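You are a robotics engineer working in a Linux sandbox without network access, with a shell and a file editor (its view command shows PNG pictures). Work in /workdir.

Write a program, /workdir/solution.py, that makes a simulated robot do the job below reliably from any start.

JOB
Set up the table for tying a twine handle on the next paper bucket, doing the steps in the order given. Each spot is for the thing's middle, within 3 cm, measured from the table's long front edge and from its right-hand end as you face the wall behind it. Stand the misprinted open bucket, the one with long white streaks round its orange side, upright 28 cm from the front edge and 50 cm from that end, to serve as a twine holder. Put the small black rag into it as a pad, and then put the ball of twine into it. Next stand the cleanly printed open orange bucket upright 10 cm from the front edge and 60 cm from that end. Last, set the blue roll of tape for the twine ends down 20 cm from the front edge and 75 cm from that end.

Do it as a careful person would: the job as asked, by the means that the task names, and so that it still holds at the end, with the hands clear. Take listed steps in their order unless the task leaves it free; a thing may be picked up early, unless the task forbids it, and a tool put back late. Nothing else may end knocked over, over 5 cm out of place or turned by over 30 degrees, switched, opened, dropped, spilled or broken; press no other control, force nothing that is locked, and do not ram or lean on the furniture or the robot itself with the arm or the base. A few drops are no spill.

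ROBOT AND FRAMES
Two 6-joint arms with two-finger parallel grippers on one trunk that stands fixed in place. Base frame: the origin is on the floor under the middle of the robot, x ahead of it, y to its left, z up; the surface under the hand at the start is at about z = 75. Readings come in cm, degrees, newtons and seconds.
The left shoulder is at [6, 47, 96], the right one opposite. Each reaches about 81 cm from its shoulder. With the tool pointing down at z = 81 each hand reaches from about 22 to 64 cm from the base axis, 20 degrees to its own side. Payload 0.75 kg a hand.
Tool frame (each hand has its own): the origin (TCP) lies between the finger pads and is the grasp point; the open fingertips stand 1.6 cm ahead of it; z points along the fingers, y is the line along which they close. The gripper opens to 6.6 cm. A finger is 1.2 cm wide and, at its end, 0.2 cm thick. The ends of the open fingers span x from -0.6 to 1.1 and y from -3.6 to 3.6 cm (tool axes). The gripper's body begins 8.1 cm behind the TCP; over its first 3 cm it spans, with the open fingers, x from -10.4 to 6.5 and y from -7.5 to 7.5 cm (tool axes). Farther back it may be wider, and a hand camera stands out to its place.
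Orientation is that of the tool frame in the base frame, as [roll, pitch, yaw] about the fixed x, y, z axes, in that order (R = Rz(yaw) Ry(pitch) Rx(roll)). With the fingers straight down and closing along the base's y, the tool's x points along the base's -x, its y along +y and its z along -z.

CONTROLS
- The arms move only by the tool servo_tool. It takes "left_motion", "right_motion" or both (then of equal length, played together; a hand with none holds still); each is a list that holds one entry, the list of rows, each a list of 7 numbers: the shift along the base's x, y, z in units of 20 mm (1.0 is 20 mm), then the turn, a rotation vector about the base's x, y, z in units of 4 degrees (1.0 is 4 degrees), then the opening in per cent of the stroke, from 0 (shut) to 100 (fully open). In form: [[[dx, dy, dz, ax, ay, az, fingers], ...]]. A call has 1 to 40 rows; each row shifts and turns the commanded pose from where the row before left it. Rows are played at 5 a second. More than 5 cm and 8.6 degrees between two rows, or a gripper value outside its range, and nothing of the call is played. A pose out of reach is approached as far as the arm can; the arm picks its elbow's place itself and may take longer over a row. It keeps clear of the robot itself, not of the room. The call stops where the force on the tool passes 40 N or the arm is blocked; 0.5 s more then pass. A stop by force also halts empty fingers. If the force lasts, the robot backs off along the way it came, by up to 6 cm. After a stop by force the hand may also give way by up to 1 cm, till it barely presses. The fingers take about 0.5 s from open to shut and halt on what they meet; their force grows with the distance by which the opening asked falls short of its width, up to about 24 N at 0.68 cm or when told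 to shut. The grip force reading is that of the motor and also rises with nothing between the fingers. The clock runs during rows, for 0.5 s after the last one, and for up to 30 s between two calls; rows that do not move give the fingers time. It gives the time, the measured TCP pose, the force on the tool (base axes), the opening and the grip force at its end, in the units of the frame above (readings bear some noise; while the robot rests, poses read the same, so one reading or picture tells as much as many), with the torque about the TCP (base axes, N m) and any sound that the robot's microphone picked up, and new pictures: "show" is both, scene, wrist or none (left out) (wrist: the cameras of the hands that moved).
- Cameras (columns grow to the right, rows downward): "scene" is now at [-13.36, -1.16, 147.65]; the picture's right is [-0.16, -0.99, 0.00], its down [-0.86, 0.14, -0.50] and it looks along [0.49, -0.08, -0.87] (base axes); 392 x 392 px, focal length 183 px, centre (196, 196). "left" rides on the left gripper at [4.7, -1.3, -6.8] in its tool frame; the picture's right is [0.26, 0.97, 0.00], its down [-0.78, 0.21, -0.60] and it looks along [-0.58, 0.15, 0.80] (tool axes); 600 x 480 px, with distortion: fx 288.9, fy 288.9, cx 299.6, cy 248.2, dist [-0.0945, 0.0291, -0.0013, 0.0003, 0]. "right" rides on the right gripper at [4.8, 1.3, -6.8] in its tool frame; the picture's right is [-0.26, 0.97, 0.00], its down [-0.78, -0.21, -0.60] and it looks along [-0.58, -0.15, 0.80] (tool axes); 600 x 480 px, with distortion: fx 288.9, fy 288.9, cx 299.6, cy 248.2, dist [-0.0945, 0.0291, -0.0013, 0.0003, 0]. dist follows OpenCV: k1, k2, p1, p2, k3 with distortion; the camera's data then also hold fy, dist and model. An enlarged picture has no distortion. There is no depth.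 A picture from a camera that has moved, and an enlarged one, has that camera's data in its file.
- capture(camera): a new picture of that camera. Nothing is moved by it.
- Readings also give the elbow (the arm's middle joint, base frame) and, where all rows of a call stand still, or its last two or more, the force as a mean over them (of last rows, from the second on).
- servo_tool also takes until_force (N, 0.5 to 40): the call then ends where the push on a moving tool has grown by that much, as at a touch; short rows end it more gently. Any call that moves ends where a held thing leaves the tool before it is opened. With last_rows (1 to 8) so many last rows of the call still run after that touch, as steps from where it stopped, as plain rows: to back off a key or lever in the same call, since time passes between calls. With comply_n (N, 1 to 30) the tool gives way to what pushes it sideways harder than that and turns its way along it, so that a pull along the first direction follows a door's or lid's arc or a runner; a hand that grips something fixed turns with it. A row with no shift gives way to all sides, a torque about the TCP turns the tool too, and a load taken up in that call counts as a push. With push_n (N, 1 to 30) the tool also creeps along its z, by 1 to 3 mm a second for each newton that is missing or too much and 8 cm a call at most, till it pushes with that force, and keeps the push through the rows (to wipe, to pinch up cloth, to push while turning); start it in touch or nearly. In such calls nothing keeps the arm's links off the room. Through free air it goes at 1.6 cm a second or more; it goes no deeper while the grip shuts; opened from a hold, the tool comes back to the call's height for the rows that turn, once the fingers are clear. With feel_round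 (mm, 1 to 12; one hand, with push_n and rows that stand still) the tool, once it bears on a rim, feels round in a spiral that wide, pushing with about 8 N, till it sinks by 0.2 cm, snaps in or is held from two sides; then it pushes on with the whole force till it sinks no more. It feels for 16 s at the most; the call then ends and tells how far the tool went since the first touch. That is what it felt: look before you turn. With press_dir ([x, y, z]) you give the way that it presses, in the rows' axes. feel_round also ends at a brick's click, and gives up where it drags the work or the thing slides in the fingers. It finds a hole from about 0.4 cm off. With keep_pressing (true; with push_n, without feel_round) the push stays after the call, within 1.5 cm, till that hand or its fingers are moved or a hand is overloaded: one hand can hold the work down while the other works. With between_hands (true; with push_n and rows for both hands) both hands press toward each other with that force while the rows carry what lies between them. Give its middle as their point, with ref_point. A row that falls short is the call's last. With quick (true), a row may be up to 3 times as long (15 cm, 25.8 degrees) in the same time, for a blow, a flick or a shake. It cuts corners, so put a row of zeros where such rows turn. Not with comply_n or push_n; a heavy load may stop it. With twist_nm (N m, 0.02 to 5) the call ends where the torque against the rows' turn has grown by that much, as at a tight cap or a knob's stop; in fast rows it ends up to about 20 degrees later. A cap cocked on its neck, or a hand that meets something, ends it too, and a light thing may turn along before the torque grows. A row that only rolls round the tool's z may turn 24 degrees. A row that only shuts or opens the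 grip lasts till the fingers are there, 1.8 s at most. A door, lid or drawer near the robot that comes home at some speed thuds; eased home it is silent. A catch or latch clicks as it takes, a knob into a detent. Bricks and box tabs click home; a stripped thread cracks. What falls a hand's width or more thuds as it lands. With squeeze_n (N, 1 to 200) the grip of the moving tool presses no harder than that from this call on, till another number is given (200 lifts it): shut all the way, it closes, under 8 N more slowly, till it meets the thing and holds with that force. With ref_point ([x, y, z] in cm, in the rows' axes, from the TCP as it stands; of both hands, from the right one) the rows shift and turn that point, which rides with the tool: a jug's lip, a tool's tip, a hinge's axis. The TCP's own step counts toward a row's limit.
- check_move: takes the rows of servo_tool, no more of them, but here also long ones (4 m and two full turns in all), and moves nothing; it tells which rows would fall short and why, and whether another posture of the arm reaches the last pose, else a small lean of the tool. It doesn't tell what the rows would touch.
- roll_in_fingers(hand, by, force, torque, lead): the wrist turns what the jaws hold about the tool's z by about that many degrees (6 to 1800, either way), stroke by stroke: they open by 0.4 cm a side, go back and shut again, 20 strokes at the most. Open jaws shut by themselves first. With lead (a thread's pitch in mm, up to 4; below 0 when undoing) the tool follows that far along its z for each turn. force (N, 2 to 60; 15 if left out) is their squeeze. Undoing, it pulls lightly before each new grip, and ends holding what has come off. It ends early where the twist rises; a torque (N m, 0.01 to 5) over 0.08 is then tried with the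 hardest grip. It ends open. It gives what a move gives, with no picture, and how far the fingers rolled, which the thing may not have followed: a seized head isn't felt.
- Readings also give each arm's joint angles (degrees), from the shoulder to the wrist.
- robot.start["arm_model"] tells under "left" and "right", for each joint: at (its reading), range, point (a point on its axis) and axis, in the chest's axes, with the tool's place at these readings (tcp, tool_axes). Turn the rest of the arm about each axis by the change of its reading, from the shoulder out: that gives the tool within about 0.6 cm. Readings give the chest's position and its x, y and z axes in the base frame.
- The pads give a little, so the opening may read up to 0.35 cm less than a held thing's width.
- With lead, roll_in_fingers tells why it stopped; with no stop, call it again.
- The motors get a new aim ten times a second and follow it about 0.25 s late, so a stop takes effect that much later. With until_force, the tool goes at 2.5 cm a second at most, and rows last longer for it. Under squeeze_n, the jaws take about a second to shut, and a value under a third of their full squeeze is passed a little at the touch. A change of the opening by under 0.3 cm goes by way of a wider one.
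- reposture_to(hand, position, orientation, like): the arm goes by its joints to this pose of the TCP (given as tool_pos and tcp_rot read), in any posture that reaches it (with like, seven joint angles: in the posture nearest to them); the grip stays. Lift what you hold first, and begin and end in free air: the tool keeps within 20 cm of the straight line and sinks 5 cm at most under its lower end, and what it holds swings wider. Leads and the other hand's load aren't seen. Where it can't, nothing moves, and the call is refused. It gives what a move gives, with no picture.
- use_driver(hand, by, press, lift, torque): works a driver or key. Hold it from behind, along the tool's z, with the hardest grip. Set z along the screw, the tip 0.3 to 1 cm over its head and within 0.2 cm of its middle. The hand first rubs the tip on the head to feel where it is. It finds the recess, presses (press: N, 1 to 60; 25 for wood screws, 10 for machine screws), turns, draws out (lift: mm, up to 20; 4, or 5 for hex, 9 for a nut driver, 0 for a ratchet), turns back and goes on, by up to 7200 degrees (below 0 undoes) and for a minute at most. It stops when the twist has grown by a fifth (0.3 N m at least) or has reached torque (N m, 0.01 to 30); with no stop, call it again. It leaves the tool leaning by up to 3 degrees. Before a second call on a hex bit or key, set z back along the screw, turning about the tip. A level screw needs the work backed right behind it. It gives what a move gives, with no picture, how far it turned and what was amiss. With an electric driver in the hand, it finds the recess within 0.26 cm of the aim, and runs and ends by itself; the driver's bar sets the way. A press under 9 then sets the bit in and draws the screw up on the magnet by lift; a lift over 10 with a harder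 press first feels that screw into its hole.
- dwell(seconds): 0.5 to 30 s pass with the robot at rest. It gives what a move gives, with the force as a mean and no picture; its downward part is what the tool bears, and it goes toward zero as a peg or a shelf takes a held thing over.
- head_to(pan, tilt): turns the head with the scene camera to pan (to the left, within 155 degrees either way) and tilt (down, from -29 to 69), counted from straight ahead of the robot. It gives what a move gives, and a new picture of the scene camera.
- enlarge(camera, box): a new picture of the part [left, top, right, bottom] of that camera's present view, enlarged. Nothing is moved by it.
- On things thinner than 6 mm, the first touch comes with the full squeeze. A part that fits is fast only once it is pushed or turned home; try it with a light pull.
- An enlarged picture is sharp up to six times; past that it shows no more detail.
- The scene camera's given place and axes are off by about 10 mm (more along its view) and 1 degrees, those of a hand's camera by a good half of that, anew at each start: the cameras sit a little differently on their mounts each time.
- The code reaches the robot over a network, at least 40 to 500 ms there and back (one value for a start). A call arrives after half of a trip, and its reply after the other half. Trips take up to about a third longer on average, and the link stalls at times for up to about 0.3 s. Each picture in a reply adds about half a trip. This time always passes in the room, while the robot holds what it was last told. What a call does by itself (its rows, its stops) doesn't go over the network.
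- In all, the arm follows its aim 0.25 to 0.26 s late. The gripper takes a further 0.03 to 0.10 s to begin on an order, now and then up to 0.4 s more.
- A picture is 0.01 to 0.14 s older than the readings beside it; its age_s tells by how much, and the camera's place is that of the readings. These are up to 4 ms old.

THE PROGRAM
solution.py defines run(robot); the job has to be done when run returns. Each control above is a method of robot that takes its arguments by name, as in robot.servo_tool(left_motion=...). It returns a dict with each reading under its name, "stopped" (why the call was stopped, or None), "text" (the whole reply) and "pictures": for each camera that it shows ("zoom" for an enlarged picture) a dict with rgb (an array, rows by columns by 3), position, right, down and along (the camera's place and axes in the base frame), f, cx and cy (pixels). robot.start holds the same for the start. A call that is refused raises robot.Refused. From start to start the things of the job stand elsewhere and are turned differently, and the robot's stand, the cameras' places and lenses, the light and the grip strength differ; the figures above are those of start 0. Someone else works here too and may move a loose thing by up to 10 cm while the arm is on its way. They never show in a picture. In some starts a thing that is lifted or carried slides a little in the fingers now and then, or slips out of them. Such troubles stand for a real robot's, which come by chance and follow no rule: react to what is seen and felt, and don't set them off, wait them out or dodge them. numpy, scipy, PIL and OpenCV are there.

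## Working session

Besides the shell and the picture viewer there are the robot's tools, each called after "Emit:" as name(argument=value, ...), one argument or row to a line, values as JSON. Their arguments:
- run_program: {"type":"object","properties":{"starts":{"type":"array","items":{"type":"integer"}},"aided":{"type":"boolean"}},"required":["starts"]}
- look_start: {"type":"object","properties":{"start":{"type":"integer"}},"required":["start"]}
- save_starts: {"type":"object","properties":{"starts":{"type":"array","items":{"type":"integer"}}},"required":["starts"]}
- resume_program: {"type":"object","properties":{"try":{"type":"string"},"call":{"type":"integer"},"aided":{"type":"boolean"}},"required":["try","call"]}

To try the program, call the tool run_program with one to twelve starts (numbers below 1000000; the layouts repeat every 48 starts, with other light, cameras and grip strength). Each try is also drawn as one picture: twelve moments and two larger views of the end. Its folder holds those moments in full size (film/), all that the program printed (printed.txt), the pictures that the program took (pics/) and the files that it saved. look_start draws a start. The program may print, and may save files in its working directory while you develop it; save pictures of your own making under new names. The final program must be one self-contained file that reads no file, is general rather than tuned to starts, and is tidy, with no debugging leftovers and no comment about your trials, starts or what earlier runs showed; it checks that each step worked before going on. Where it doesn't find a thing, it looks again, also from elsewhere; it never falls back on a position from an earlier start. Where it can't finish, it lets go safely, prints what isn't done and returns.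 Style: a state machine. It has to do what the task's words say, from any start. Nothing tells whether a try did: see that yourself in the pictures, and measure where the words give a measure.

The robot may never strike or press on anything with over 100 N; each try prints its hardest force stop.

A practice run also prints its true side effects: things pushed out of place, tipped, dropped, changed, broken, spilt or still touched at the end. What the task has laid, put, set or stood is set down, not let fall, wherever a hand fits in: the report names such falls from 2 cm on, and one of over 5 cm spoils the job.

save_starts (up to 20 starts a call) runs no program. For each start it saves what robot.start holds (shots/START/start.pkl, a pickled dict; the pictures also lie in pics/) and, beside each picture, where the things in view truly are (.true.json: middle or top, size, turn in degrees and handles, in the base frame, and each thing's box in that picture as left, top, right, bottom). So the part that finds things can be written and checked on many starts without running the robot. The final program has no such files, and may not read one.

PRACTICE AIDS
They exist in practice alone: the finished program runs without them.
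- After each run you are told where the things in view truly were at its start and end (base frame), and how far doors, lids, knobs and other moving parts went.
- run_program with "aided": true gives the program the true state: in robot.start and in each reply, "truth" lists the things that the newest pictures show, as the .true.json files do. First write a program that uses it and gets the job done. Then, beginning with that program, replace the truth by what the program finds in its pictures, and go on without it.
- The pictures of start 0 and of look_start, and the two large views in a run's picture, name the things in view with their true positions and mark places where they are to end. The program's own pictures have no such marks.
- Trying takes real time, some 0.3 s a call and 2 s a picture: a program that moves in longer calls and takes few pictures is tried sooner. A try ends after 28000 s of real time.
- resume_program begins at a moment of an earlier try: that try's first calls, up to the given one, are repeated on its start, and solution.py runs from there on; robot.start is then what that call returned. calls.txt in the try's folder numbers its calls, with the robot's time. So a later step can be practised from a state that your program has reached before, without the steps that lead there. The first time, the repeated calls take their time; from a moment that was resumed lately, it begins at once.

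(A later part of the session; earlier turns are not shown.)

```bash
cd /workdir && cat src/a_base.py src/b_arm.py
```

```text
"""Sets up the table for tying a twine handle on a paper bucket.

The checks of the tablecloth serve as a ruler: every picture is registered to
them, which gives the true pose of its camera, and so of the hand that bears it.
All lengths are in cm, all places in the base frame as the cloth fixes it.
"""
import copy
import itertools

import cv2
import numpy as np
from scipy.ndimage import grey_dilation, grey_opening, map_coordinates, white_tophat
from scipy.optimize import least_squares
from scipy.spatial.transform import Rotation

TABLE_Z, TABLE_DEPTH = 75.0, 72.0
CHECK = 4.242                                # period of the cloth's pattern
UP = np.array([0.0, 0.0, 1.0])
DOWN = np.diag([-1.0, 1.0, -1.0])            # tool axes with the fingers down


def unit(v):
    v = np.asarray(v, float)
    return v / np.maximum(np.linalg.norm(v, axis=-1, keepdims=True), 1e-9)


def norm(v):
    return np.linalg.norm(v, axis=-1)


def turn(vector):
    """Matrix of a rotation vector in radians (or of an array of them)."""
    return Rotation.from_rotvec(np.reshape(vector, (-1, 3))).as_matrix().reshape(np.shape(vector) + (3,))


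def rotvec(matrix):
    return Rotation.from_matrix(matrix).as_rotvec()


def heading(degrees):
    a = np.radians(degrees)
    return np.stack([np.cos(a), np.sin(a), np.zeros_like(a)], -1)


def at_height(xy, z):
    xy = np.asarray(xy, float)[..., :2]
    return np.concatenate([xy, np.full(xy.shape[:-1] + (1,), float(z))], -1)


def ring(radius, z, count):
    return radius * heading(np.arange(count) * 360.0 / count) + z * UP


def blur(image, sigma):
    return cv2.GaussianBlur(np.asarray(image, np.float32), (0, 0), sigma)


def lookup(image, uv):
    return map_coordinates(image, [uv[..., 1], uv[..., 0]], order=1, mode="nearest")


def wrap(value, period):
    return (value + period / 2) % period - period / 2


def ramp(value, zero, one):
    return np.clip((value - zero) / (one - zero), 0, 1).astype(np.float32)


def bearing(v):
    return np.degrees(np.arctan2(v[..., 1], v[..., 0]))


def options(*choices):
    """Every combination of the choices, as one flat array for each."""
    return [a.ravel().astype(float) for a in np.meshgrid(*choices, indexing="ij")]


def box(xs, ys, zs):
    return np.stack(options(xs, ys, zs), -1)


def placed(points, p, R):
    """Points of the tool frame in the base frame, for one pose of the tool or an array of poses."""
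    return points @ np.swapaxes(R, -1, -2) + p[..., None, :]


# ---------------------------------------------------------------- pictures

class View:
    """A picture with the pose (R: rows right, down, along; C: place) of its camera."""

    def __init__(self, picture):
        self.rgb = picture["rgb"]
        self.R = Rotation.from_matrix([picture[k] for k in ("right", "down", "along")]).as_matrix()
        self.C = np.array(picture["position"], float)
        self.f = np.array([picture["f"], picture.get("fy", picture["f"])], float)
        self.centre = np.array([picture["cx"], picture["cy"]], float) - 0.5
        self.dist = np.array(picture.get("dist", np.zeros(5)), float)
        self.size = np.array(self.rgb.shape[1::-1])
        self.smooth = blur(self.rgb, 0.8)
        self.cloth_colour = None

    def project(self, points):
        c = (np.asarray(points, float) - self.C) @ self.R.T
        depth = np.maximum(c[..., 2], 1e-3)
        x, y = c[..., 0] / depth, c[..., 1] / depth
        k1, k2, p1, p2, k3 = self.dist
        r2 = np.minimum(x * x + y * y, 2.5)
        k = 1 + r2 * (k1 + r2 * (k2 + r2 * k3))
        u = x * k + 2 * p1 * x * y + p2 * (r2 + 2 * x * x)
        v = y * k + 2 * p2 * x * y + p1 * (r2 + 2 * y * y)
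        return np.clip(np.stack([u, v], -1) * self.f + self.centre, -9999, 9999)

    def inside(self, uv, margin=1):
        return np.all((uv >= margin) & (uv <= self.size - 1 - margin), -1)

    def sample(self, image, grid):
        """The image's values at a 2-D array of points in space; 0 outside the picture."""
        uv = self.project(grid).astype(np.float32)
        return cv2.remap(image, uv[..., 0], uv[..., 1], cv2.INTER_LINEAR)


def table_grid(x_range, y_range, step, z=TABLE_Z):
    x, y = np.meshgrid(np.arange(*x_range, step), np.arange(*y_range, step), indexing="ij")
    return np.stack([x, y, np.full_like(x, z)], -1)


def robust_solve(rows, values, weights, damping):
    x = np.zeros(rows.shape[1])
    for _ in range(5):
        residual = values - rows @ x
        spread = max(1.5 * np.median(abs(residual)), 0.01)
        w = weights / (1 + (residual / spread / 2) ** 2)
        x = np.linalg.solve(rows.T @ (rows * w[:, None]) + damping * np.eye(len(x)), rows.T @ (values * w))
    return x, spread


def fit_cloth(view, rough):
    """Turns and lifts the camera till the checks lie square and at their true size.

    Returns (phase of the pattern in x and y, area of cloth used), or None with
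    the view left as it was.
    """
    before = view.R, view.C
    log = np.log(view.smooth + 4)
    tint = log[..., 2] - log[..., 0]
    lit = (view.smooth.mean(2) > 0.3 * np.percentile(view.smooth, 75)) & (view.smooth.max(2) < 250)
    grid = table_grid((15, 100), (-65, 65), CHECK / 8)
    k = 2 * np.pi / CHECK
    waves = [np.exp(-1j * k * grid[..., i]) for i in (0, 1)]
    coarse_rounds = 6 if rough else 3
    usable = lit
    for round_ in range(coarse_rounds + 3):
        mask = cv2.erode(usable.astype(np.float32), np.ones((5, 5), np.uint8), borderValue=0)
        seen = view.sample(np.dstack([tint * mask, mask]), grid)
        dx, dy, dz = np.moveaxis(grid - view.C, -1, 0)
        w = (seen[..., 1] > 0.99) & (view.f[0] * CHECK * -dz / (dx * dx + dy * dy + dz * dz) > 5)
        signal = np.clip(seen[..., 0] - blur(seen[..., 0] * w, 5) / (blur(w, 5) + 1e-3), -0.15, 0.15) * w
        sigma = 5 if round_ < coarse_rounds else 7
        energy = np.sqrt(blur(signal ** 2, sigma) * blur(w, sigma)) + 1e-3
        local = [(blur(signal * e.real, sigma) + 1j * blur(signal * e.imag, sigma)) / energy for e in waves]
        good = np.clip((np.minimum(*map(abs, local)) - 0.2) / 0.15, 0, 1) * w * (blur(w, sigma) > 0.6)
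        if (good > 0).sum() < 200:
            view.R, view.C = before
            return None
        usable = lit & (abs(tint - np.median(seen[..., 0][good > 0])) < 0.3)
        slopes = [np.stack([-dx * dy / dz, dz + dx * dx / dz, -dy, -dx / dz], -1),
                  np.stack([-dz - dy * dy / dz, dx * dy / dz, dx, -dy / dz], -1)]
        parts = []
        if round_ < coarse_rounds:           # from the phase steps between neighbours
            for z, slope in zip(local, slopes):
                for a, b in ((np.s_[4::2, ::2], np.s_[:-4:2, ::2]), (np.s_[::2, 4::2], np.s_[::2, :-4:2])):
                    both = good[a] * good[b]
                    use = both > 0
                    parts.append(((slope[a] - slope[b])[use], np.angle(z[a] * z[b].conj())[use] / k, both[use]))
        else:                                # from the phase itself
            use = good > 0
            phase = np.array([np.angle((z * good).sum()) for z in local])
            for i, (z, slope) in enumerate(zip(local, slopes)):
                rows = np.c_[slope[use], np.tile(np.eye(2)[i], (use.sum(), 1))]
                parts.append((rows, np.angle(z[use] * np.exp(-1j * phase[i])) / k, good[use]))
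        rows, values, weights = (np.concatenate(p) for p in zip(*parts))
        if len(values) < 30:
            view.R, view.C = before
            return None
        step, spread = robust_solve(rows, values, weights, 1e-3)
        view.R = view.R @ turn(step[:3]).T
        view.C = view.C + step[3] * UP
    area = good.sum() * (CHECK / 8) ** 2
    if spread > 0.09 or area < 150 or norm(rotvec(view.R.T @ before[0])) > 0.25 or abs(view.C[2] - before[1][2]) > 4:
        view.R, view.C = before
        return None
    view.cloth_colour = np.median(view.sample(view.smooth, grid)[good > 0], 0)
    return phase / k + step[4:], area


def finger_outline():
    """Points on the outline of the open fingers (tool frame), with its direction and side there."""
    points, tangents, sides = [], [], []
    for side in (-1, 1):
        a, b = np.array([0.76, 3.275 * side, 1.58]), np.array([-0.205, 3.275 * side, 1.58])
        outer, inner = np.array([0.21, 0.417 * side, -1]), np.array([-0.352, 0.096 * side, -1])
        edges = ((a + [0, 0.235 * side, 0], outer, np.linspace(0.25, 2.6, 12), 1),
                 (a, b - a, np.linspace(0.2, 0.8, 6), -1),
                 (b, inner, np.linspace(0.25, 4.0, 12), -1))
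        for start, direction, steps, sense in edges:
            points += [start + t * direction for t in steps]
            tangents += [sense * direction] * len(steps)
            sides += [side] * len(steps)
    return np.array(points), np.array(tangents), np.array(sides)


def fit_mount(picture, mount):
    """The hand camera's pose in the tool frame, from the open fingers in its picture; None if unclear."""
    view = View(picture)
    grey = view.smooth.mean(2)
    points, tangents, sides = finger_outline()

    def outline(x):
        view.R, view.C = mount[0] @ turn(x[3:]).T, mount[1] + x[:3]
        uv = view.project(points)
        along = unit(view.project(points + 0.05 * tangents) - uv)
        return uv, np.c_[along[:, 1], -along[:, 0]] * sides[:, None]

    _, normal = outline(np.zeros(6))
    axis = np.arange(-1.7, 1.71, 0.1)
    shifts = np.stack(np.meshgrid(axis, axis, axis), -1).reshape(-1, 3)
    uv = view.project(points - shifts[:, None])
    log = np.log(blur(grey, 1.2) + 8)
    within = lookup(log, uv - 3 * normal)
    score = (np.clip(lookup(log, uv + 3 * normal) - within, -0.3, 0.8) - 0.1 * within).mean(1)
    x = np.r_[shifts[score.argmax()], 0, 0, 0]
    for reach in (5, 3):
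        uv, normal = outline(x)
        steps = np.arange(-reach, reach + 0.01, 0.25)
        line = uv[:, None] + normal[:, None] * steps[:, None]
        rise = lookup(grey, line + normal[:, None]) - lookup(grey, line - normal[:, None])
        best = (rise * np.exp(-lookup(grey, line - 3 * normal[:, None]) / 40)).argmax(1)
        edge, clear = uv + normal * steps[best, None], rise[np.arange(len(uv)), best] > 5
        fit = least_squares(lambda x: np.r_[((outline(x)[0] - edge) * normal).sum(1) * clear / 0.5,
                                            x[:3] / 0.45, x[3:] / 0.007], x, loss="soft_l1")
        x = fit.x
    agree = clear & (abs(fit.fun[:len(points)]) < 2.5)
    if min(agree[sides == side].mean() for side in (-1, 1)) < 0.6:
        return None
    outline(x)
    return view.R, view.C


# ---------------------------------------------------------------- arms

SHOULDER = {"left": np.array([6.0, 47.0, 96.0]), "right": np.array([6.0, -47.0, 96.0])}
STAND_X, STAND_Z = 18.3, 83.8                # front and top of the plate that bears the arms, with a margin
UPPER_ARM, FOREARM, HAND_LENGTH = 30.6, 30.0, 20.0
FULL_OPENING = 6.6


def arm_points(side, p, R):
    """Elbow and wrist of an arm whose tool has that pose (arrays of poses work too)."""
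    wrist = p - HAND_LENGTH * R[..., 2]
    span = wrist - SHOULDER[side]
    length = np.minimum(norm(span), UPPER_ARM + FOREARM - 0.01)[..., None]
    along = unit(span)
    above = unit(UP - along * along[..., 2:])
    foot = (length ** 2 + UPPER_ARM ** 2 - FOREARM ** 2) / (2 * length)
    return SHOULDER[side] + along * foot + above * np.sqrt(np.maximum(UPPER_ARM ** 2 - foot ** 2, 0)), wrist


def jacobian(side, p, R):
    """Shift and turn of the tool for a turn of each joint."""
    elbow, wrist = arm_points(side, p, R)
    hinge, forearm = unit(np.cross(UP, wrist - SHOULDER[side])), unit(wrist - elbow)
    joints = ((SHOULDER[side], UP), (SHOULDER[side], hinge), (elbow, hinge), (wrist, forearm),
              (wrist, unit(np.cross(forearm, R[:, 2]))), (wrist, R[:, 2]))
    return np.array([np.r_[np.cross(axis, p - point), axis] for point, axis in joints]).T


class PoseError:
    """How the true pose of a tool differs from its reading.

    A Gaussian process: offsets of the joints, plus a part that changes with the posture.
    """
    JOINTS = np.radians([1.5, 1.0, 1.0, 2.5, 2.5, 3.0]) ** 2
    COMMON = np.array([0.5, 0.5, 0.2, 0.005, 0.005, 0.005]) ** 2
    LOCAL = np.array([0.25, 0.25, 0.2, 0.012, 0.012, 0.012]) ** 2
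    NOISE = np.array([0.06, 0.06, 0.05, 0.003, 0.003, 0.003]) ** 2

    def __init__(self, side):
        self.side = side
        self.poses, self.errors, self.noise, self.weights = [], [], [], None

    def describe(self, p, R):
        return np.r_[p, 12 * R.ravel()], jacobian(self.side, p, R)

    def kernel(self, a, b):
        near = np.exp(-norm(a[0] - b[0]) / 20)
        return (a[1] * self.JOINTS) @ b[1].T + np.diag(self.COMMON + self.LOCAL * near)

    def add(self, read, true, doubt):
        self.poses = self.poses[-24:] + [self.describe(*read)]
        self.errors = self.errors[-24:] + [np.r_[true[0] - read[0], rotvec(true[1] @ read[1].T)]]
        self.noise = [n * 1.5 for n in self.noise[-24:]] + [self.NOISE * doubt]
        gram = np.block([[self.kernel(a, b) for b in self.poses] for a in self.poses])
        noise = np.minimum(np.concatenate(self.noise), np.tile(25 * self.NOISE, len(self.noise)))
        self.weights = np.linalg.solve(gram + np.diag(noise), np.concatenate(self.errors))

    def at(self, p, R):
        if self.weights is None:
            return np.zeros(6)
        here = self.describe(p, R)
        return np.hstack([self.kernel(here, b) for b in self.poses]) @ self.weights

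    def to_true(self, p, R):
        e = self.at(p, R)
        return p + e[:3], turn(e[3:]) @ R

    def to_read(self, p, R):
        read = p, R
        for _ in range(2):
            e = self.at(*read)
            read = p - e[:3], turn(-e[3:]) @ R
        return read
```

```bash
cd /workdir && cat src/e_plan.py
```

```text
# ---------------------------------------------------------------- things and how to take them

def grip_axes(z, y):
    z = unit(z)
    y = unit(y - z * (y * z).sum(-1, keepdims=True))
    return np.stack([np.cross(y, z), y, z], -1)


def leanings(side, place, amounts):
    """Tool axes at every yaw, leaning by each amount about towards the shoulder."""
    yaw, amount, swing = options(np.arange(0, 360, 15), amounts, (-40, 0, 40))
    lean = np.radians(amount)[:, None] * heading(bearing(place[:2] - SHOULDER[side][:2]) + swing - 90)
    return tool_axes(lean, yaw), amount


def wall_grips(middle, radius, slope, leans):
    """Grips all round a ring's wall, with one finger inside it and one outside."""
    around, flip, lean = options(np.arange(0, 360, 15), (-1, 1), leans)
    out = heading(around)
    R = grip_axes(-UP - out * np.tan(np.radians(slope)), out * flip[:, None]) @ turn(np.outer(np.radians(lean), (0, 1, 0)))
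    return middle + radius * out, R, (lean / 20) ** 2


class Thing:
    """Something that the job moves, to a spot on the table or (with no spot) into the holder.

    Each kind tells its radius and top, the opening that takes it, the widths that mean it is held,
    and the distances from its grip at which the hand looks at it. What goes into the holder also tells
    the opening that releases it there, and how far aside from the middle it is best put.
    """
    level = False                            # carried low and without tilting
    free_at = -np.inf                        # how far ahead of the grasp point its middle is out of the open fingers
    distances, squeeze = (15, 6), FULL_SQUEEZE

    def __init__(self, name, spot=None):
        self.name, self.spot = name, spot
        self.place, self.done, self.tries, self.failed_grips = None, False, 0, []

    def posts(self):
        """Upright cylinders (x, y, radius, top) that enclose it."""
        return [(*self.place, self.radius, self.top)]

    def take_nearest(self, places):
        if places:
            self.place = min(places, key=lambda place: 0 if self.place is None else norm(place - self.place))
        return bool(places)


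class Bucket(Thing):
    radius, top, opening, widths, level = RIM_R, RIM_Z, 70, (-1, 0.8), True
    distances = (13, 6)
    covered = np.zeros((0, 2))               # where something lies on its floor, counted from its middle

    def outline(self):
        rings = [ring(wall_radius(z) + 0.25, z, 24) for z in np.linspace(TABLE_Z, RIM_Z, 4)]
        return at_height(self.place, 0) + np.concatenate(rings)

    def grips(self, side):
        return wall_grips(at_height(self.place, RIM_Z - 2), RIM_R - 0.4, 5.7, (-30, -20, -10, 0, 10, 20, 30))

    def find(self, colours, area, table):
        others = [thing.place for thing in table.buckets() if thing is not self]
        return self.take_nearest([place for place in find_buckets(colours, area)
                                  if all(norm(place - other) > RIM_R + 2 for other in others)])


class Tape(Thing):
    radius, top, opening, widths, level = TAPE_R, TAPE_Z, 70, (1.1, 2.8), True

    def outline(self):
        return at_height(self.place, 0) + np.r_[ring(TAPE_R, TABLE_Z, 16), ring(TAPE_R, TAPE_Z, 16)]

    def grips(self, side):
        return wall_grips(at_height(self.place, TABLE_Z + 2.3), (TAPE_R + CORE_R) / 2, 3, np.arange(-45, 46, 15))

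    def find(self, colours, area, table):
        return self.take_nearest(find_tapes(table.unhidden(colours), area))


class Ball(Thing):
    radius, top, opening, widths = BALL_R, TABLE_Z + 2 * BALL_R, 100, (4.25, 6.4)
    release, free_at = 100, 3.55
    aside = 3.0                              # it would roll to the holder's wall, and so is set down there

    def outline(self):
        rings = [ring(BALL_R * np.cos(a), BALL_R * np.sin(a), 10) for a in np.radians((-85, -45, 0, 45, 85))]
        return at_height(self.place, TABLE_Z + BALL_R) + np.concatenate(rings)

    def grips(self, side):
        """It is wider than the gripper opens: the fingertips are pressed over it, less far where room is short."""
        R, lean = leanings(side, self.place, np.arange(0, 46, 7.5))
        p = [at_height(self.place, TABLE_Z + BALL_R) - R @ (0.28, 0, ahead) for ahead in (2.1, 2.9)]
        return np.concatenate(p), np.concatenate([R, R]), np.r_[(lean / 25) ** 2, (lean / 25) ** 2 + 4]

    def find(self, colours, area, table):
        return self.take_nearest(find_balls(table.unhidden(colours), area))

    def patch_in(self, colours, bucket):
        return floor_patch(colours, colours.twine, bucket.place, FLOOR_Z + 2 + BALL_R, 0.12)


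class Rag(Thing):
    radius, top, opening, widths = 5.5, TABLE_Z + 2.8, 100, (0.2, 4.5)
    release, aside = 55, 0.0
    squeeze = 6                              # harder, the fingertips may dig in and catch
    axis = np.array([0.0, 1.0, 0.0])

    def posts(self):
        return [(*(self.place + along * self.axis[:2]), 3.2, self.top) for along in (-2.5, 0, 2.5)]

    def outline(self):
        axes = np.stack([self.axis, np.cross(UP, self.axis), UP], -1)
        return placed(box(np.linspace(-5, 5, 5), (-2.5, 0, 2.5), (-1.3, 1.3)), at_height(self.place, RAG_Z), axes)

    def grips(self, side):
        """Across the roll near one end, leaning along it, so that it reaches down into the holder later.

        Where the hand must lean far across the roll to reach it, the fingers pinch that end lengthwise.
        """
        crosswise = options((-1, 1), (-1, 1), (20, 33, 45), np.arange(-35, 36, 5), (-20, -10, 0, 10, 20))
        lengthwise = options((-1, 1), (-1, 1), (0, 10, 20), (-44, -41, -38, -34, 34, 38, 41, 44), (-85, -65, 65, 85))
        end, flip, along, across, skew = np.c_[crosswise, lengthwise][..., None]
        axis = end * self.axis
        beside = np.cross(axis, UP)
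        R = grip_axes(axis * np.tan(np.radians(along)) + beside * np.tan(np.radians(across)) - UP,
                      flip * (beside + axis * np.tan(np.radians(skew))))
        p = at_height(self.place, RAG_Z + 0.5) - 3 * axis - beside * np.tan(np.radians(across))
        rise = np.degrees(np.arcsin(R[:, 2, 1]))
        return p, R, (rise / 11) ** 2 + np.minimum((along - 33) ** 2 + skew ** 2, 35 ** 2)[:, 0] / 15 ** 2

    def find(self, colours, area, table):
        for middle, axis, (length, width), whole in find_rags(table.unhidden(colours), area, table.top()):
            if whole and length < 15 and width < 10:
                self.place, self.axis = middle, axis if axis @ self.axis > 0 else -axis
                return True
            if self.place is None or norm(middle - self.place) < 3.5:
                self.place = middle if self.place is None else self.place
                return True
        return False

    def patch_in(self, colours, bucket):
        return floor_patch(colours, ramp(colours.light, -1.0, -1.3), bucket.place, FLOOR_Z + 1.3, 0.15)


class Table:
    """What is known of the table and of what is on it."""

    def __init__(self, things):
        self.things, self.corner, self.stacks, self.heap = things, None, [], np.zeros((0, 2))

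    def top(self):
        return self.corner + 1, self.corner + (70, 200)

    def work_area(self):
        return self.corner + (3, 5), self.corner + (58, 95)

    def goal(self, thing):
        return None if thing.spot is None else self.corner + thing.spot

    def step(self):
        """The thing of the first step that is not done."""
        return next((thing for thing in self.things if not thing.done), None)

    def after_moving(self, thing, place):
        later, moved = copy.copy(self), copy.copy(thing)
        moved.place = place
        later.things = [moved if other is thing else other for other in self.things]
        return later

    def buckets(self):
        return [thing for thing in self.things if isinstance(thing, Bucket) and thing.place is not None]

    def unhidden(self, colours):
        return colours.behind([bucket.outline() for bucket in self.buckets()])

    def gap(self, points, without=()):
        """Least distance from each set of points to the robot's stand, the wall and what is on the table."""
        x, y, z = points[..., :1], points[..., 1:2], points[..., 2:]

        def apart(out, up):
            return (np.hypot(out.clip(0), up.clip(0)) + np.maximum(out, up).clip(max=0)).min((-1, -2), initial=50)

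        def distance(posts):
            posts = np.reshape(posts, (-1, 4))
            return apart(np.hypot(x - posts[:, 0], y - posts[:, 1]) - posts[:, 2], z - posts[:, 3])

        solid = [post for thing in self.things if thing.place is not None and thing not in without for post in thing.posts()]
        solid += [(*place, RIM_R + 2.5, TABLE_Z + 29) for place in self.stacks]
        solid += [(*shoulder[:2], 8, shoulder[2] + 3) for shoulder in SHOULDER.values()]
        soft = [(*place, 1.0, TABLE_Z + 2) for place in self.heap]
        gaps = [distance(solid), distance(soft).clip(0) + 0.8, apart(x - STAND_X, z - STAND_Z)]
        if self.corner is not None:
            gaps.append(self.corner[0] + TABLE_DEPTH - x.max((-1, -2)))
        return np.min(gaps, 0)


# ---------------------------------------------------------------- planning

RELAY_COST = 9.0                             # of setting a thing down once more, for another hand or grip
MEETING = np.array([34.0, 0.0, 106.0])       # where one hand can take something from the other


class Hold:
    """A thing in the fingers: the pose in which it was taken, and its shape in the tool frame."""

    def __init__(self, thing, p, R):
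        self.thing, self.p, self.R = thing, p, R
        self.arm = p - at_height(thing.place, 0)
        self.points = (thing.outline() - p) @ R
        self.slack = max(thing.free_at - self.points[:, 2].mean(), 0)      # room below that it needs to come free

    def standing_at(self, places, turns):
        """Poses that put the thing at those places (z: its height over the table), turned by those degrees."""
        spin = turn(np.outer(np.radians(turns), UP))
        return places + spin @ self.arm, spin @ self.R


def crowding(gap):
    return np.where(gap > 0.1, 8 * ramp(gap, 3.5, 0) ** 3, np.inf)


def poor_sight(hand, table, p, R):
    """Cost of pointing the hand's camera towards the window on the left, or past the cloth."""
    camera = placed(hand.mount[1][None], p, R)
    rays = placed(unit(box((-0.8, -0.45, 0.45, 0.8), (-0.7, -0.3), 1)) @ hand.mount[0], np.zeros(3), R)
    hits = camera + rays * (camera[..., 2:] - TABLE_Z) / np.maximum(-rays[..., 2:], 0.1)
    front = STAND_X if table.corner is None else table.corner[0]
    return ramp((R @ hand.mount[0][2])[..., 1], 0, 0.6) + 2 * ramp(hits[..., 0], front + 8, front).mean(-1) ** 2


def alike(R, other):
    return (R * other).sum((1, 2)) > 1 + 2 * np.cos(np.radians(25))


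def cheapest(cost, count):
    order = np.argsort(cost)[:count]
    return order[np.isfinite(cost[order])]


def approach_cost(hand, table, thing, p, R):
    """Cost of the room that the open hand has at those grips of a thing, and on its way there."""
    fingers, body = hand.fingers(p, R, thing.opening), hand.body(p, R)
    gaps = [body[..., 2].min(-1) - TABLE_Z, table.gap(body) + 1]
    for back in (0, 5, 10):
        gaps.append(table.gap(np.concatenate([fingers, body], -2) - back * R[:, None, :, 2], [thing]))
    return crowding(np.min(gaps, 0))


def grips_of(hand, thing):
    """A thing's grips, raised where a fingertip would meet the table, and their costs."""
    p, R, cost = thing.grips(hand.side)
    lowest = hand.fingers(p, R, thing.opening)[..., 2].min(-1)
    return p + np.outer((TABLE_Z + 0.25 - lowest).clip(0), UP), R, cost


def plan_standing(hand, table, hold, place):
    """Best way to stand a held thing on the table: (cost, p, R)."""
    p, R = hold.standing_at(at_height(place, hold.slack), np.arange(0, 360, 10))
    turned = abs(posture(hand.side, p, R)[1] - posture(hand.side, hold.p, hold.R)[1])
    cost = hand.strain(p + 3 * UP * hold.thing.level, R) + approach_cost(hand, table, hold.thing, p, R) + turned / 90
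    cost[table.gap(placed(hold.points, p, R), [hold.thing]) < 0] = np.inf
    return cost.min(), p[cost.argmin()], R[cost.argmin()]


def plan_inserting(hand, table, hold, holder):
    """Best way to lay a held thing into the holder, as low as the hand fits in: (cost, p, R)."""
    def lowest(points, margin):
        radii = np.array([FOOT_R - 0.1, RIM_R - 0.45, RIM_R - 0.4, RIM_R + 2 * margin, RIM_R + 2 * margin + 0.3]) - margin
        floor = np.interp(norm(points[..., :2] - holder.place), radii, (TABLE_Z, RIM_Z, RIM_Z + 0.1, RIM_Z + 0.1, TABLE_Z + 2))
        return (floor - points[..., 2]).max(-1)

    thing = hold.thing
    axes, _ = leanings(hand.side, holder.place, np.r_[0:15:5, 15:30:2.5, 30:51:5])
    offsets = np.r_[ring(0, 0, 1), ring(1.2, 0, 6), ring(2.2, 0, 8), ring(3.0, 0, 15)]
    offsets = offsets[norm(offsets) < thing.aside + 2.5]
    padding = 2 * (norm(offsets[:, None, :2] - holder.covered) < 2.5).sum(-1) * CELL ** 2 / (np.pi * 2.5 ** 2)
    R, offset, pad = np.repeat(axes, len(offsets), 0), np.tile(offsets, (len(axes), 1)), np.tile(padding, len(axes))
    middle = R @ hold.points.mean(0)
    height = middle[:, 2] - (R[:, 2] @ hold.points.T).min(-1)
    p = at_height(holder.place, FLOOR_Z + 0.3) + offset + np.outer(height + pad, UP) - middle
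    cost = (hand.strain(p + 2 * UP, R) + 0.5 * poor_sight(hand, table, p, R) + 4 * ramp(height, 4.6, 5.6)
            + 0.7 * abs(norm(offset) - thing.aside))
    use = cheapest(cost + 2 * pad + norm((p - 8 * R[..., 2])[:, :2] - holder.place), 3000)
    p, R, cost, pad = p[use], R[use], cost[use], pad[use]
    shape = np.concatenate([hand.fingers(p, R, thing.release), placed(hand.housing, p, R)], -2)
    fall = np.maximum(lowest(shape, 0.6), lowest(placed(hold.points, p, R), 0.6)).clip(0)
    drop = fall + 0.7 * pad
    p, cost = p + np.outer(fall.clip(hold.slack), UP), np.where(fall + pad < 4.6, cost + drop + 0.8 * drop ** 2, np.inf)
    use = cheapest(cost, 60)
    if not len(use):
        return np.inf, None, None
    p, R = p[use], R[use]
    cost = cost[use] + crowding(table.gap(hand.body(p, R), [thing, holder]))
    return cost.min(), p[cost.argmin()], R[cost.argmin()]


def plan_putting(hand, table, hold, place):
    if place is None:
        return plan_inserting(hand, table, hold, table.things[0])
    return plan_standing(hand, table, hold, place)


def plan_move(hand, table, thing, place):
    """Best of a thing's grips for taking it to a place (None: into the holder): (cost, its number)."""
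    p, R, cost = grips_of(hand, thing)
    cost = cost + hand.strain(p + 3 * UP * thing.level, R) + poor_sight(hand, table, p - 6 * R[..., 2], R)
    for side, failed in thing.failed_grips:
        cost += 2 * (side == hand.side) * alike(R, failed)
    use = cheapest(cost, 200)
    if not len(use):
        return np.inf, None
    cost = cost[use] + approach_cost(hand, table, thing, p[use], R[use])
    best = np.inf, None
    for _ in range(8):
        i = cost.argmin()
        if cost[i] >= best[0]:
            break
        total = cost[i] + plan_putting(hand, table, Hold(thing, p[use[i]], R[use[i]]), place)[0]
        best = min(best, (total, use[i]), key=lambda plan: plan[0])
        cost[alike(R[use], R[use[i]])] = np.inf
    return best


def free_places(table, thing, cost_of, count):
    """Places with room for a thing and the hand round it, the cheapest first."""
    places = table_grid(*zip(table.corner + (thing.radius + 3, 20), table.corner + (45, 90)), 2).reshape(-1, 3)
    room = table.gap(places[:, None], [thing]) - thing.radius
    cost = np.where(room > 2, cost_of(places[:, :2]) + 10 * ramp(room, 7, 2), np.inf)
    return places[cheapest(cost, count), :2]


def plan_either(hands, table, thing, place):
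    """The better hand's way to take a thing to a place: (cost, grip, hand, place)."""
    return min([(*plan_move(hand, table, thing, place), hand, place) for hand in hands], key=lambda plan: plan[0])


def plan_delivery(hands, table):
    """Next move of the step's thing, to its goal or to where both hands reach it well: (cost, grip, hand, place)."""
    def farther_shoulder(places):
        return np.max([norm(places - shoulder[:2]) for shoulder in SHOULDER.values()], 0)

    thing = table.step()
    plans = [plan_either(hands, table, thing, table.goal(thing))]
    if plans[0][0] > RELAY_COST:
        for place in free_places(table, thing, farther_shoulder, 3):
            cost, *move = plan_either(hands, table, thing, place)
            if norm(place - thing.place) > 5 and np.isfinite(cost):
                later = table.after_moving(thing, place)
                plans.append((cost + RELAY_COST + plan_either(hands, later, later.step(), table.goal(thing))[0], *move))
    return min(plans, key=lambda plan: plan[0])


def plan_step(hands, table):
    """The next move as (thing, grip, hand, place): of the step's thing, or of a later one that is in its way."""
    step = table.step()
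    cost, *move = plan_delivery(hands, table)
    if np.isfinite(cost):
        return step, *move
    ends = np.array([step.place, table.things[0].place if step.spot is None else table.goal(step)])
    others = [thing for thing in table.things if thing is not step and not thing.done and thing.place is not None]
    for other in sorted(others, key=lambda other: norm(ends - other.place).min() - other.radius)[:2]:
        def aside(places):
            near = ramp(norm(places[:, None] - ends).min(1) - other.radius, 18, 8)
            too_soon = other.spot is not None and norm(places - table.goal(other)) < 6
            return np.where(too_soon, np.inf, norm(places - other.place) + 30 * near)

        for place in free_places(table, other, aside, 24)[::6]:
            cost, *move = plan_either(hands, table, other, place)
            if np.isfinite(cost) and np.isfinite(plan_delivery(hands, table.after_moving(other, place))[0]):
                return other, *move
    raise Setback(f"no hand can move the {step.name} from where it is")


def plan_meeting(giver, taker):
    """Poses of both hands, well apart and over the buckets, in which one grips what hangs from the other."""
    choices = []
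    for hand, p, leans in ((giver, MEETING, (25, 35)), (taker, MEETING - 5.5 * UP, (55, 70))):
        R, _ = leanings(hand.side, p, leans)
        p = np.tile(p, (len(R), 1))
        cost = hand.strain(p, R) + 20 * R[:, 2, 1] ** 2
        choices.append([(cost[i], p[i], R[i], hand.body(p[i], R[i])) for i in cheapest(cost, 40)])

    def cost_of(pair):
        (cost, _, R, body), (other_cost, _, other_R, other_body) = pair
        gap = norm(body[:, None] - other_body).min()
        return cost + other_cost + crowding(gap / 2 - 1) - 5 * (R[:, 1] @ other_R[:, 1]) ** 2

    return [choice[1:3] for choice in min(itertools.product(*choices), key=cost_of)]


def plan_view(hand, table, point, distance, slant):
    """A pose from which the hand's camera sees a point past the fingers, slant degrees off plumb: (cost, p, R)."""
    R, _ = leanings(hand.side, point, np.arange(-20, 51, 10))
    ray = unit((0, -0.36, 1)) @ hand.mount[0]
    p = point - R @ (hand.mount[1] + distance * ray)
    turned = abs(posture(hand.side, p, R)[1] - posture(hand.side, *hand.pose())[1])
    askew = np.arccos(-(R @ ray)[:, 2].clip(-1, 1)) - np.radians(slant)
    cost = hand.strain(p, R) + 20 * askew ** 2 + poor_sight(hand, table, p, R) + turned / 120
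    shape = np.concatenate([hand.fingers(p, R, 100), hand.body(p, R), placed(hand.load, p, R)], -2)
    cost += crowding(table.gap(shape) - 2)
    return cost.min(), p[cost.argmin()], R[cost.argmin()]


def shortfall(p, gap, wanted):
    """How far a path falls short of the wanted room, beyond what its two ends do."""
    from_ends = np.minimum(gap[0] + 0.3 * norm(p - p[0]), gap[-1] + 0.3 * norm(p - p[-1]))
    return (np.minimum(wanted, from_ends) - gap).clip(0).max()


def plan_travel(hand, table, p, R, without=()):
    """The lowest way to a pose that clears everything: the rise that begins it, and the rest."""
    start, ways = hand.pose(), []
    for height in (0, 94, 98, 103, 108, 113):
        over = [(at_height(q, max(q[2], height)), axes) for q, axes in (start, (p, R))]
        legs = [hand.eased(*hand.between(*keys)) for keys in ((start, over[0]), (*over, (p, R)))]
        path = [np.concatenate(part) for part in zip(*legs)]
        shape = np.concatenate([hand.fingers(*path, 100), hand.body(*path), placed(hand.load, *path)], -2)
        gap = np.minimum(table.gap(shape, without), shape[..., 2].min(-1) - TABLE_Z)
        ways.append((10 * shortfall(path[0], gap, 3.0) + 0.05 * len(gap), legs))
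    return min(ways, key=lambda way: way[0])[1]


def plan_level_carry(hand, table, hold, p, R):
    """The lowest way to carry a thing level to over where the pose stands it, round or over what is between."""
    start = hand.pose()
    ends = [at_height(q + axes @ hold.R.T @ -hold.arm, 0) for q, axes in (start, (p, R))]
    yaws = [posture(hand.side, *pose)[1] for pose in ((hold.p, hold.R), start, (p, R))]
    share = np.linspace(0, 1, int(max(norm(ends[1] - ends[0]) / 1.2, abs(yaws[2] - yaws[1]) / 4)) + 3)[:, None]
    aside, ways = np.cross(UP, unit(ends[1] - ends[0])), []
    for lift, bow in zip(*options((2.5, 5, 10, 18), (0, -3, 3, -7, 7, -12, 12))):
        places = ends[0] + share * (ends[1] - ends[0]) + bow * np.sin(np.pi * share) * aside + lift * UP
        path = hold.standing_at(places, yaws[1] - yaws[0] + share[:, 0] * (yaws[2] - yaws[1]))
        shape = np.concatenate([hand.fingers(*path, 0), hand.body(*path), placed(hold.points, *path)], -2)
        short = shortfall(path[0], table.gap(shape, [hold.thing]), 1.8)
        off_table = (table.corner[0] + FOOT_R - places[1:-1, 0]).clip(0).max()
        ways.append((10 * short + off_table + 0.4 * lift + 0.1 * abs(bow) + min(hand.strain(*path).max(), 6), path))
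    return min(ways, key=lambda way: way[0])[1]
```

```bash
cd /workdir && cat src/f_job.py
```

```text
# ---------------------------------------------------------------- the job

GOOD, STILL_GOOD = 1.2, 2.4                  # distance from its spot: of a thing just put down, and later on
STREAKED = 0.4                               # streakiness that parts the two buckets
MOST_TRIES = 10


def corners(area, z):
    return box(*zip(*area), z)


class Job:
    """A state machine: each state is a method that returns the next one, or None at the end."""

    def __init__(self, robot):
        self.rig = Rig(robot)
        self.head, self.hands = Head(self.rig), [Hand(self.rig, "right"), Hand(self.rig, "left")]
        self.holder = Bucket("misprinted bucket", (28, 50))
        self.clean = Bucket("clean bucket", (10, 60))
        self.table = Table([self.holder, Rag("rag"), Ball("ball of twine"), self.clean, Tape("tape", (20, 75))])
        self.thing = self.hand = self.hold = self.grip = self.target = None
        self.setbacks = 0

    def run(self):
        state = self.survey
        while state:
            try:
                state = state()
            except Setback as setback:
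                print(f"Setback: {setback}.")
                self.setbacks += 1
                state = self.recover if state != self.give_up else None
        for thing in self.table.things:
            if not thing.done:
                print(f"Not done: the {thing.name} is not in its place.")

    # Moves and looks that several states share.

    def travel(self, hand, p, R):
        carried = [self.thing] if self.hold and hand is self.hand else []
        rise, rest = plan_travel(hand, self.table, p, R, carried)
        speed = 1.6 if carried else 3.2
        if len(rise[0]) > 1:
            hand.follow(rise, speed)
            hand.settle(rise[0][-1], 1.5)
        hand.follow(rest, speed)

    def park(self, *hands):
        for hand in hands:
            if norm(hand.pose()[0] - PARK[hand.side]) > 3:
                self.travel(hand, PARK[hand.side], DOWN)

    def use(self, hand):
        self.park(*[other for other in self.hands if other is not hand])
        self.hand = hand

    def view(self, point, hands=None, distance=30, slant=0):
        """Looks at a point with the hand that sees it best; None if none can."""
        plans = [(*plan_view(hand, self.table, point, distance, slant), hand) for hand in hands or self.hands]
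        cost, p, R, hand = min(plans, key=lambda plan: plan[0])
        if not np.isfinite(cost):
            return None
        self.use(hand)
        self.travel(hand, p, R)
        return hand.look()

    def look_past(self, hand, place):
        """What the scene camera sees round a place, past that hand's arm."""
        return self.head.look(corners((place - 18, place + 18), (TABLE_Z, RIM_Z))).hide(*hand.silhouettes())

    def views_of_table(self):
        """Hand pictures of the work area, from one place after another."""
        for spot in ((30, 65), (30, 40), (12, 60), (30, 85), (42, 25), (48, 55), (12, 30), (12, 85)):
            colours = self.view(at_height(self.table.corner + spot, TABLE_Z), distance=38)
            if colours:
                yield colours

    def streaks(self, bucket, hand):
        """Streakiness of a bucket as that hand's camera (None: the scene camera) sees it; None if it does not."""
        if hand:
            colours = self.view(at_height(bucket.place, TABLE_Z + 7), [hand], distance=38, slant=45)
        else:
            colours = self.head.look(bucket.outline())
        if not self.find_near(bucket, colours):
            return None
        away = norm(bucket.place - colours.view.C[:2])
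        nearer = [other.outline() for other in self.table.buckets() if norm(other.place - colours.view.C[:2]) < away - 1]
        return streakiness(colours.behind(nearer), bucket.place)

    def holder_is_streaked(self):
        """Whether the bucket taken for the holder has the streaks, from as many sides as it takes to tell."""
        self.park(*self.hands)
        lead = 0.0
        for hand in (None, *self.hands):
            for bucket, sign in ((self.holder, 1), (self.clean, -1)):
                score = self.streaks(bucket, hand)
                lead += 0 if score is None else sign * (score - STREAKED)
            if abs(lead) > 0.35:
                return lead > 0
        raise Setback("the two buckets cannot be told apart")

    def find_near(self, thing, colours, reach=13):
        return bool(colours) and thing.find(colours, (thing.place - reach, thing.place + reach), self.table)

    def offset(self, thing):
        return norm(thing.place - self.table.goal(thing))

    def withdraw(self):
        """Opens the hand and backs it out of whatever is round its fingers."""
        thing, hand = self.thing, self.hand
        inside = thing.spot is None and norm(hand.pose()[0][:2] - self.holder.place) < RIM_R
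        hand.grip(thing.release if inside else thing.opening)
        self.hold, hand.load = None, NO_LOAD
        if isinstance(thing, Ball) and hand.pose()[0][2] < thing.top + 7:
            self.shed()
        p, R = hand.pose()
        away, height = (UP, RIM_Z + 7) if inside else (unit(UP - R[:, 2]), thing.top + 11)
        if p[2] < height - 2:
            clear = p + away * (height - p[2]) / away[2]
            hand.go(clear, R, 1.5)
            hand.settle(clear, 1.5)

    def shed(self):
        """Lifts the open fingers off the ball bit by bit, and works them while it is wedged between their tips."""
        hand = self.hand
        for _ in range(4):
            hand.settle(hand.pose()[0] + 1.6 * UP, 0.5)
            if hand.grip(60) < self.thing.widths[0]:
                return
            hand.grip(100)

    def snagged(self):
        """Whether the rag still hangs from the fingers, which then do not shut."""
        if self.hand.grip(0, self.thing.squeeze) > self.thing.widths[0]:
            return True
        self.hand.grip(70)
        return False

    def tug(self, hand, p, R):
        """A move that may pull against the other hand; a stop by force ends it and slackens both arms."""
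        try:
            hand.go(p, R, 1.0)
        except Setback:
            for each in self.hands:
                each.command = each.read()

    # The states.

    def survey(self):
        """Finds the true poses of the cameras and the corner of the table that the spots are measured from."""
        buckets = []
        for hand in self.hands:
            colours = None if hand.cloths else hand.look(self.rig.robot.start["pictures"][hand.side], buckets)
            for point in ((48, 0.5 * PARK[hand.side][1]), (42, 0), (55, 0.7 * PARK[hand.side][1])):
                colours = colours or self.view(at_height(point, TABLE_Z), [hand], distance=42)
            if not colours:
                raise Setback(f"the {hand.side} camera does not make out the tablecloth")
            buckets += find_buckets(colours, ((20, -35), (65, 40)))
            if hand.side == "right":
                self.table.corner = find_corner(colours)
        for point, yaw in (((33, -24, 108), -70), ((30, -15, 110), -30), ((38, -30, 108), -100)):
            if self.table.corner is None:
                self.travel(self.hands[0], np.array(point, float), tool_axes(np.zeros(3), np.array(yaw)))
                self.table.corner = find_corner(self.hands[0].look())
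        if self.table.corner is None:
            raise Setback("the corner of the table does not show")
        self.park(*self.hands)
        area = corners(self.table.work_area(), TABLE_Z)
        if not any(self.head.aim(pan, tilt, area, buckets) for pan, tilt in ((5, 50), (-5, 56), (12, 44))):
            raise Setback("the scene camera does not make out the tablecloth")
        beside = self.table.corner + (5, 90), self.table.corner + (32, 122)
        self.table.stacks = find_stack(self.head.look(corners(beside, (TABLE_Z, TABLE_Z + 30))), beside)[:1]
        return self.identify

    def identify(self):
        """Finds the two open buckets and tells them apart by the streaks."""
        area = self.table.work_area()
        self.park(*self.hands)
        overview = self.head.look(corners(area, TABLE_Z))
        places, views = find_buckets(overview, area), self.views_of_table()
        while len(places) < 2:
            colours = next(views, None)
            if colours is None:
                raise Setback("two open buckets do not show")
            places += [new for new in find_buckets(colours, area) if all(norm(new - old) > RIM_R for old in places)]
        self.holder.place, self.clean.place = places[:2]
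        if not self.holder_is_streaked():
            self.holder.place, self.clean.place = self.clean.place, self.holder.place
        for thing in self.table.things[1:]:
            thing.find(overview, area, self.table)
        heap = find_heap(self.table.unhidden(overview), area)
        self.table.heap = heap[self.table.gap(at_height(heap, TABLE_Z)[:, None]) > 3]
        self.thing = self.holder
        return self.reach

    def choose(self):
        """Looks over the table with the hands clear, and takes up the first step that does not hold."""
        self.grip = None
        self.park(*self.hands)
        area = self.table.work_area()
        overview = self.head.look(corners(area, TABLE_Z))
        for thing in sorted(self.table.things, key=lambda thing: not isinstance(thing, Bucket)):
            if thing.spot is None and thing.done:
                continue
            seen = thing.find(overview, area, self.table)
            if thing.done and seen and self.offset(thing) > STILL_GOOD:
                print(f"The {thing.name} is no longer on its spot.")
                thing.done = False
        self.thing = self.table.step()
        if self.thing is None:
            print("The table is set up.")
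            return None
        return self.search if self.thing.place is None else self.reach

    def search(self):
        """Looks for a lost thing: in the holder if it belongs there, then all over the table."""
        thing = self.thing
        if thing.spot is None and thing.tries and self.in_holder(thing):
            return self.choose
        for colours in self.views_of_table():
            if thing.find(colours, self.table.work_area(), self.table):
                return self.reach
        print(f"The {thing.name} is nowhere to be seen.")
        thing.tries += MOST_TRIES // 2
        return self.choose if thing.tries < MOST_TRIES else self.give_up

    def reach(self):
        """Brings a hand close over the thing, looking from two distances whether it is still there."""
        step = self.thing = self.table.step()
        step.tries += 1
        if step.tries > MOST_TRIES:
            return self.give_up
        thing, number, hand, self.target = plan_step(self.hands, self.table)
        if thing is not step:
            print(f"The {thing.name} is in the way of the {step.name}.")
            self.thing = thing
        self.use(hand)
        hand.opening = thing.opening
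        for distance in thing.distances:
            p, R = self.grip = [part[number] for part in grips_of(hand, thing)[:2]]
            planned = thing.place
            if distance == thing.distances[0]:
                self.travel(hand, p - distance * R[:, 2], R)
            else:
                hand.go(p - distance * R[:, 2], R, 1.5)
            if not self.find_near(thing, hand.look()):
                thing.failed_grips.append((hand.side, R))
                return self.check
            if thing is step and thing.spot is not None and self.offset(thing) < GOOD:
                return self.check
            if norm(thing.place - planned) > 1.5:
                print(f"The {thing.name} is {norm(thing.place - planned):.0f} cm from where it was seen.")
                return self.reach
        self.grip = [part[number] for part in grips_of(hand, thing)[:2]]
        return self.take

    def take(self):
        """Closes the fingers on the thing and lifts it off the table."""
        thing, hand, (p, R) = self.thing, self.hand, self.grip
        if not hand.lower(p - 0.6 * R[:, 2], R) or hand.settle(p, 0.25) > 0.9:
            raise Setback(f"the hand did not get down to the {thing.name}")
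        if isinstance(thing, Bucket) and rim_share(hand.look(), at_height(thing.place, RIM_Z - 0.15)) < 0.55:
            raise Setback(f"the wall of the {thing.name} is not between the fingers")
        if not thing.widths[0] < hand.grip(0, thing.squeeze) < thing.widths[1]:
            raise Setback(f"the fingers missed the {thing.name}")
        self.hold = Hold(thing, at_height(p, hand.pose()[0][2]), R)
        hand.load = NO_LOAD if thing.level else self.hold.points
        self.lift(2.5)
        return self.carry

    def lift(self, height):
        p, R = self.hand.pose()
        self.hand.follow(self.hand.between((p, R), (at_height(p, self.hold.p[2] + height + 1), R)), 1.0)
        self.hand.settle(at_height(p, self.hold.p[2] + height), 1.0)
        self.confirm_hold()

    def still_holds(self):
        thing, hand = self.thing, self.hand
        if not thing.widths[0] < hand.width() < thing.widths[1]:
            return False
        if isinstance(thing, Bucket):
            colours = hand.look()
            rim = placed(self.hold.points[-24:], *hand.pose()).mean(0)
            return max(rim_share(colours, rim - slid * UP) for slid in (0.3, 1.3)) > 0.55
        return True

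    def confirm_hold(self):
        if not self.still_holds():
            raise Setback(f"the {self.thing.name} is not in the fingers")

    def carry(self):
        """Takes the thing to over its place."""
        thing, hand = self.thing, self.hand
        cost, p, R = plan_putting(hand, self.table, self.hold, self.target)
        if not np.isfinite(cost):
            raise Setback(f"there is no way to put the {thing.name} down there")
        if thing.level:
            path = plan_level_carry(hand, self.table, self.hold, p, R)
            if path[0][0, 2] > hand.pose()[0][2] + 2:
                self.lift(path[0][0, 2] - self.hold.p[2])
            hand.follow(path, 1.5)
        elif self.target is not None:
            self.travel(hand, p + 4 * UP, R)
            hand.look()
        else:
            over = RIM_Z + 3.5 - placed(hand.load, p, R)[:, 2].min()
            self.travel(hand, p + over * UP, R)
            planned = self.holder.place
            if not (self.find_near(self.holder, hand.look()) or self.find_near(self.holder, self.look_past(hand, planned))):
                self.park(hand)
                if not self.find_near(self.holder, self.look_past(hand, planned)):
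                    raise Setback("the holder does not show")
            if self.offset(self.holder) > STILL_GOOD:
                self.holder.done = False
                raise Setback("the holder is no longer on its spot")
            p = p + at_height(self.holder.place - planned, 0)
            if norm(p + over * UP - hand.pose()[0]) > 2:
                self.travel(hand, p + over * UP, R)
        self.confirm_hold()
        self.grip = p, R
        return self.put

    def put(self):
        """Sets the thing down and takes the hand away."""
        thing, hand, (p, R) = self.thing, self.hand, self.grip
        if hand.lower(p, R) and self.target is not None:
            hand.settle(at_height(hand.pose()[0], p[2]), 0.35)
        if hand.pose()[0][2] > p[2] + 2.5:
            raise Setback(f"something is in the way of the {thing.name}")
        if not thing.level:
            hand.unload()
        thing.place = self.target
        self.withdraw()
        return self.check

    def in_holder(self, thing):
        for distance in (28, 34, 24):
            colours = self.view(at_height(self.holder.place, FLOOR_Z + 2), distance=distance)
            patch = thing.patch_in(colours, self.holder) if self.find_near(self.holder, colours) else None
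            if patch is not None:
                if len(patch):
                    thing.place, thing.done, self.holder.covered = None, True, patch
                    print(f"The {thing.name} is in the holder.")
                break
        return thing.done

    def check(self):
        """Finds out where the thing is now, and whether that is its place."""
        thing = self.thing
        if isinstance(thing, Rag) and self.snagged():
            return self.strip
        tolerance = GOOD if thing.tries < 4 else STILL_GOOD
        if thing.place is None:
            if thing.spot is None:
                self.in_holder(thing)
        elif not (self.find_near(thing, self.hand.look())
                  or self.find_near(thing, self.view(at_height(thing.place, thing.top - 2)))):
            thing.place = None
        elif thing is self.table.step() and thing.spot is not None and self.offset(thing) < tolerance:
            thing.done = True
            print(f"The {thing.name} stands {self.offset(thing):.1f} cm from its spot.")
        return self.choose

    def strip(self):
        """Frees a fingertip that has caught in the rag: the other hand takes the rag off it and carries it on."""
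        thing, giver = self.thing, self.hand
        taker = next(hand for hand in self.hands if hand is not giver)
        print(f"The {thing.name} hangs from a finger.")
        thing.tries += 1
        if thing.tries > MOST_TRIES:
            return self.give_up
        (p, R), (q, S) = plan_meeting(giver, taker)
        thing.place, giver.load = None, box((-5, 5), (-3, 3), (0, 10))
        self.travel(giver, p, R)
        giver.load, taker.opening = NO_LOAD, 100
        self.travel(taker, q - 12 * S[:, 2], S)
        taker.go(q, S, 1.0)
        taker.settle(q, 0.5)
        if taker.grip(0) > thing.widths[0]:
            giver.grip(50)
            self.tug(giver, p - 7 * R[:, 2], R)
        self.tug(taker, q - 12 * S[:, 2], S)
        if self.snagged() or taker.grip(0, thing.squeeze) < thing.widths[0]:
            taker.grip(100)
            self.tug(taker, q - 12 * S[:, 2], S)
            self.park(taker)
            return self.check
        self.tug(taker, q - 12 * S[:, 2], S)
        self.use(taker)
        thing.place, thing.axis = q[:2], DOWN[:, 0]
        self.hold, self.target = Hold(thing, at_height(q, RAG_Z + 3), DOWN), None
        taker.load = self.hold.points
        return self.carry

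    def recover(self):
        """After a setback: sets down what is still held, frees the hand and starts the step anew."""
        if self.setbacks > 2 * MOST_TRIES:
            return self.give_up
        if self.thing is None:
            return self.survey if self.head.correction is None else self.identify
        if self.hold and self.still_holds():
            self.thing.tries += 1
            if self.thing.tries > MOST_TRIES:
                return self.give_up
            here = placed(self.hold.points, *self.hand.pose()).mean(0)[:2]
            if self.thing.tries % 2 == 0 or not self.holder.done and self.thing.spot is None:
                self.target = free_places(self.table, self.thing, lambda places: norm(places - here), 1)[0]
            return self.carry
        if self.grip:
            self.thing.failed_grips.append((self.hand.side, self.hold.R if self.hold else self.grip[1]))
        if self.hold:
            self.thing.place = placed(self.hold.points, *self.hand.pose()).mean(0)[:2]
        self.withdraw()
        return self.check

    def give_up(self):
        """Sets down what is held where the hand is, and takes the hands away."""
        if self.hold:
            p, R = self.hand.pose()
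            self.hand.lower(at_height(p, self.hold.p[2]), R)
            self.withdraw()
        self.park(*self.hands)


def run(robot):
    Job(robot).run()
```

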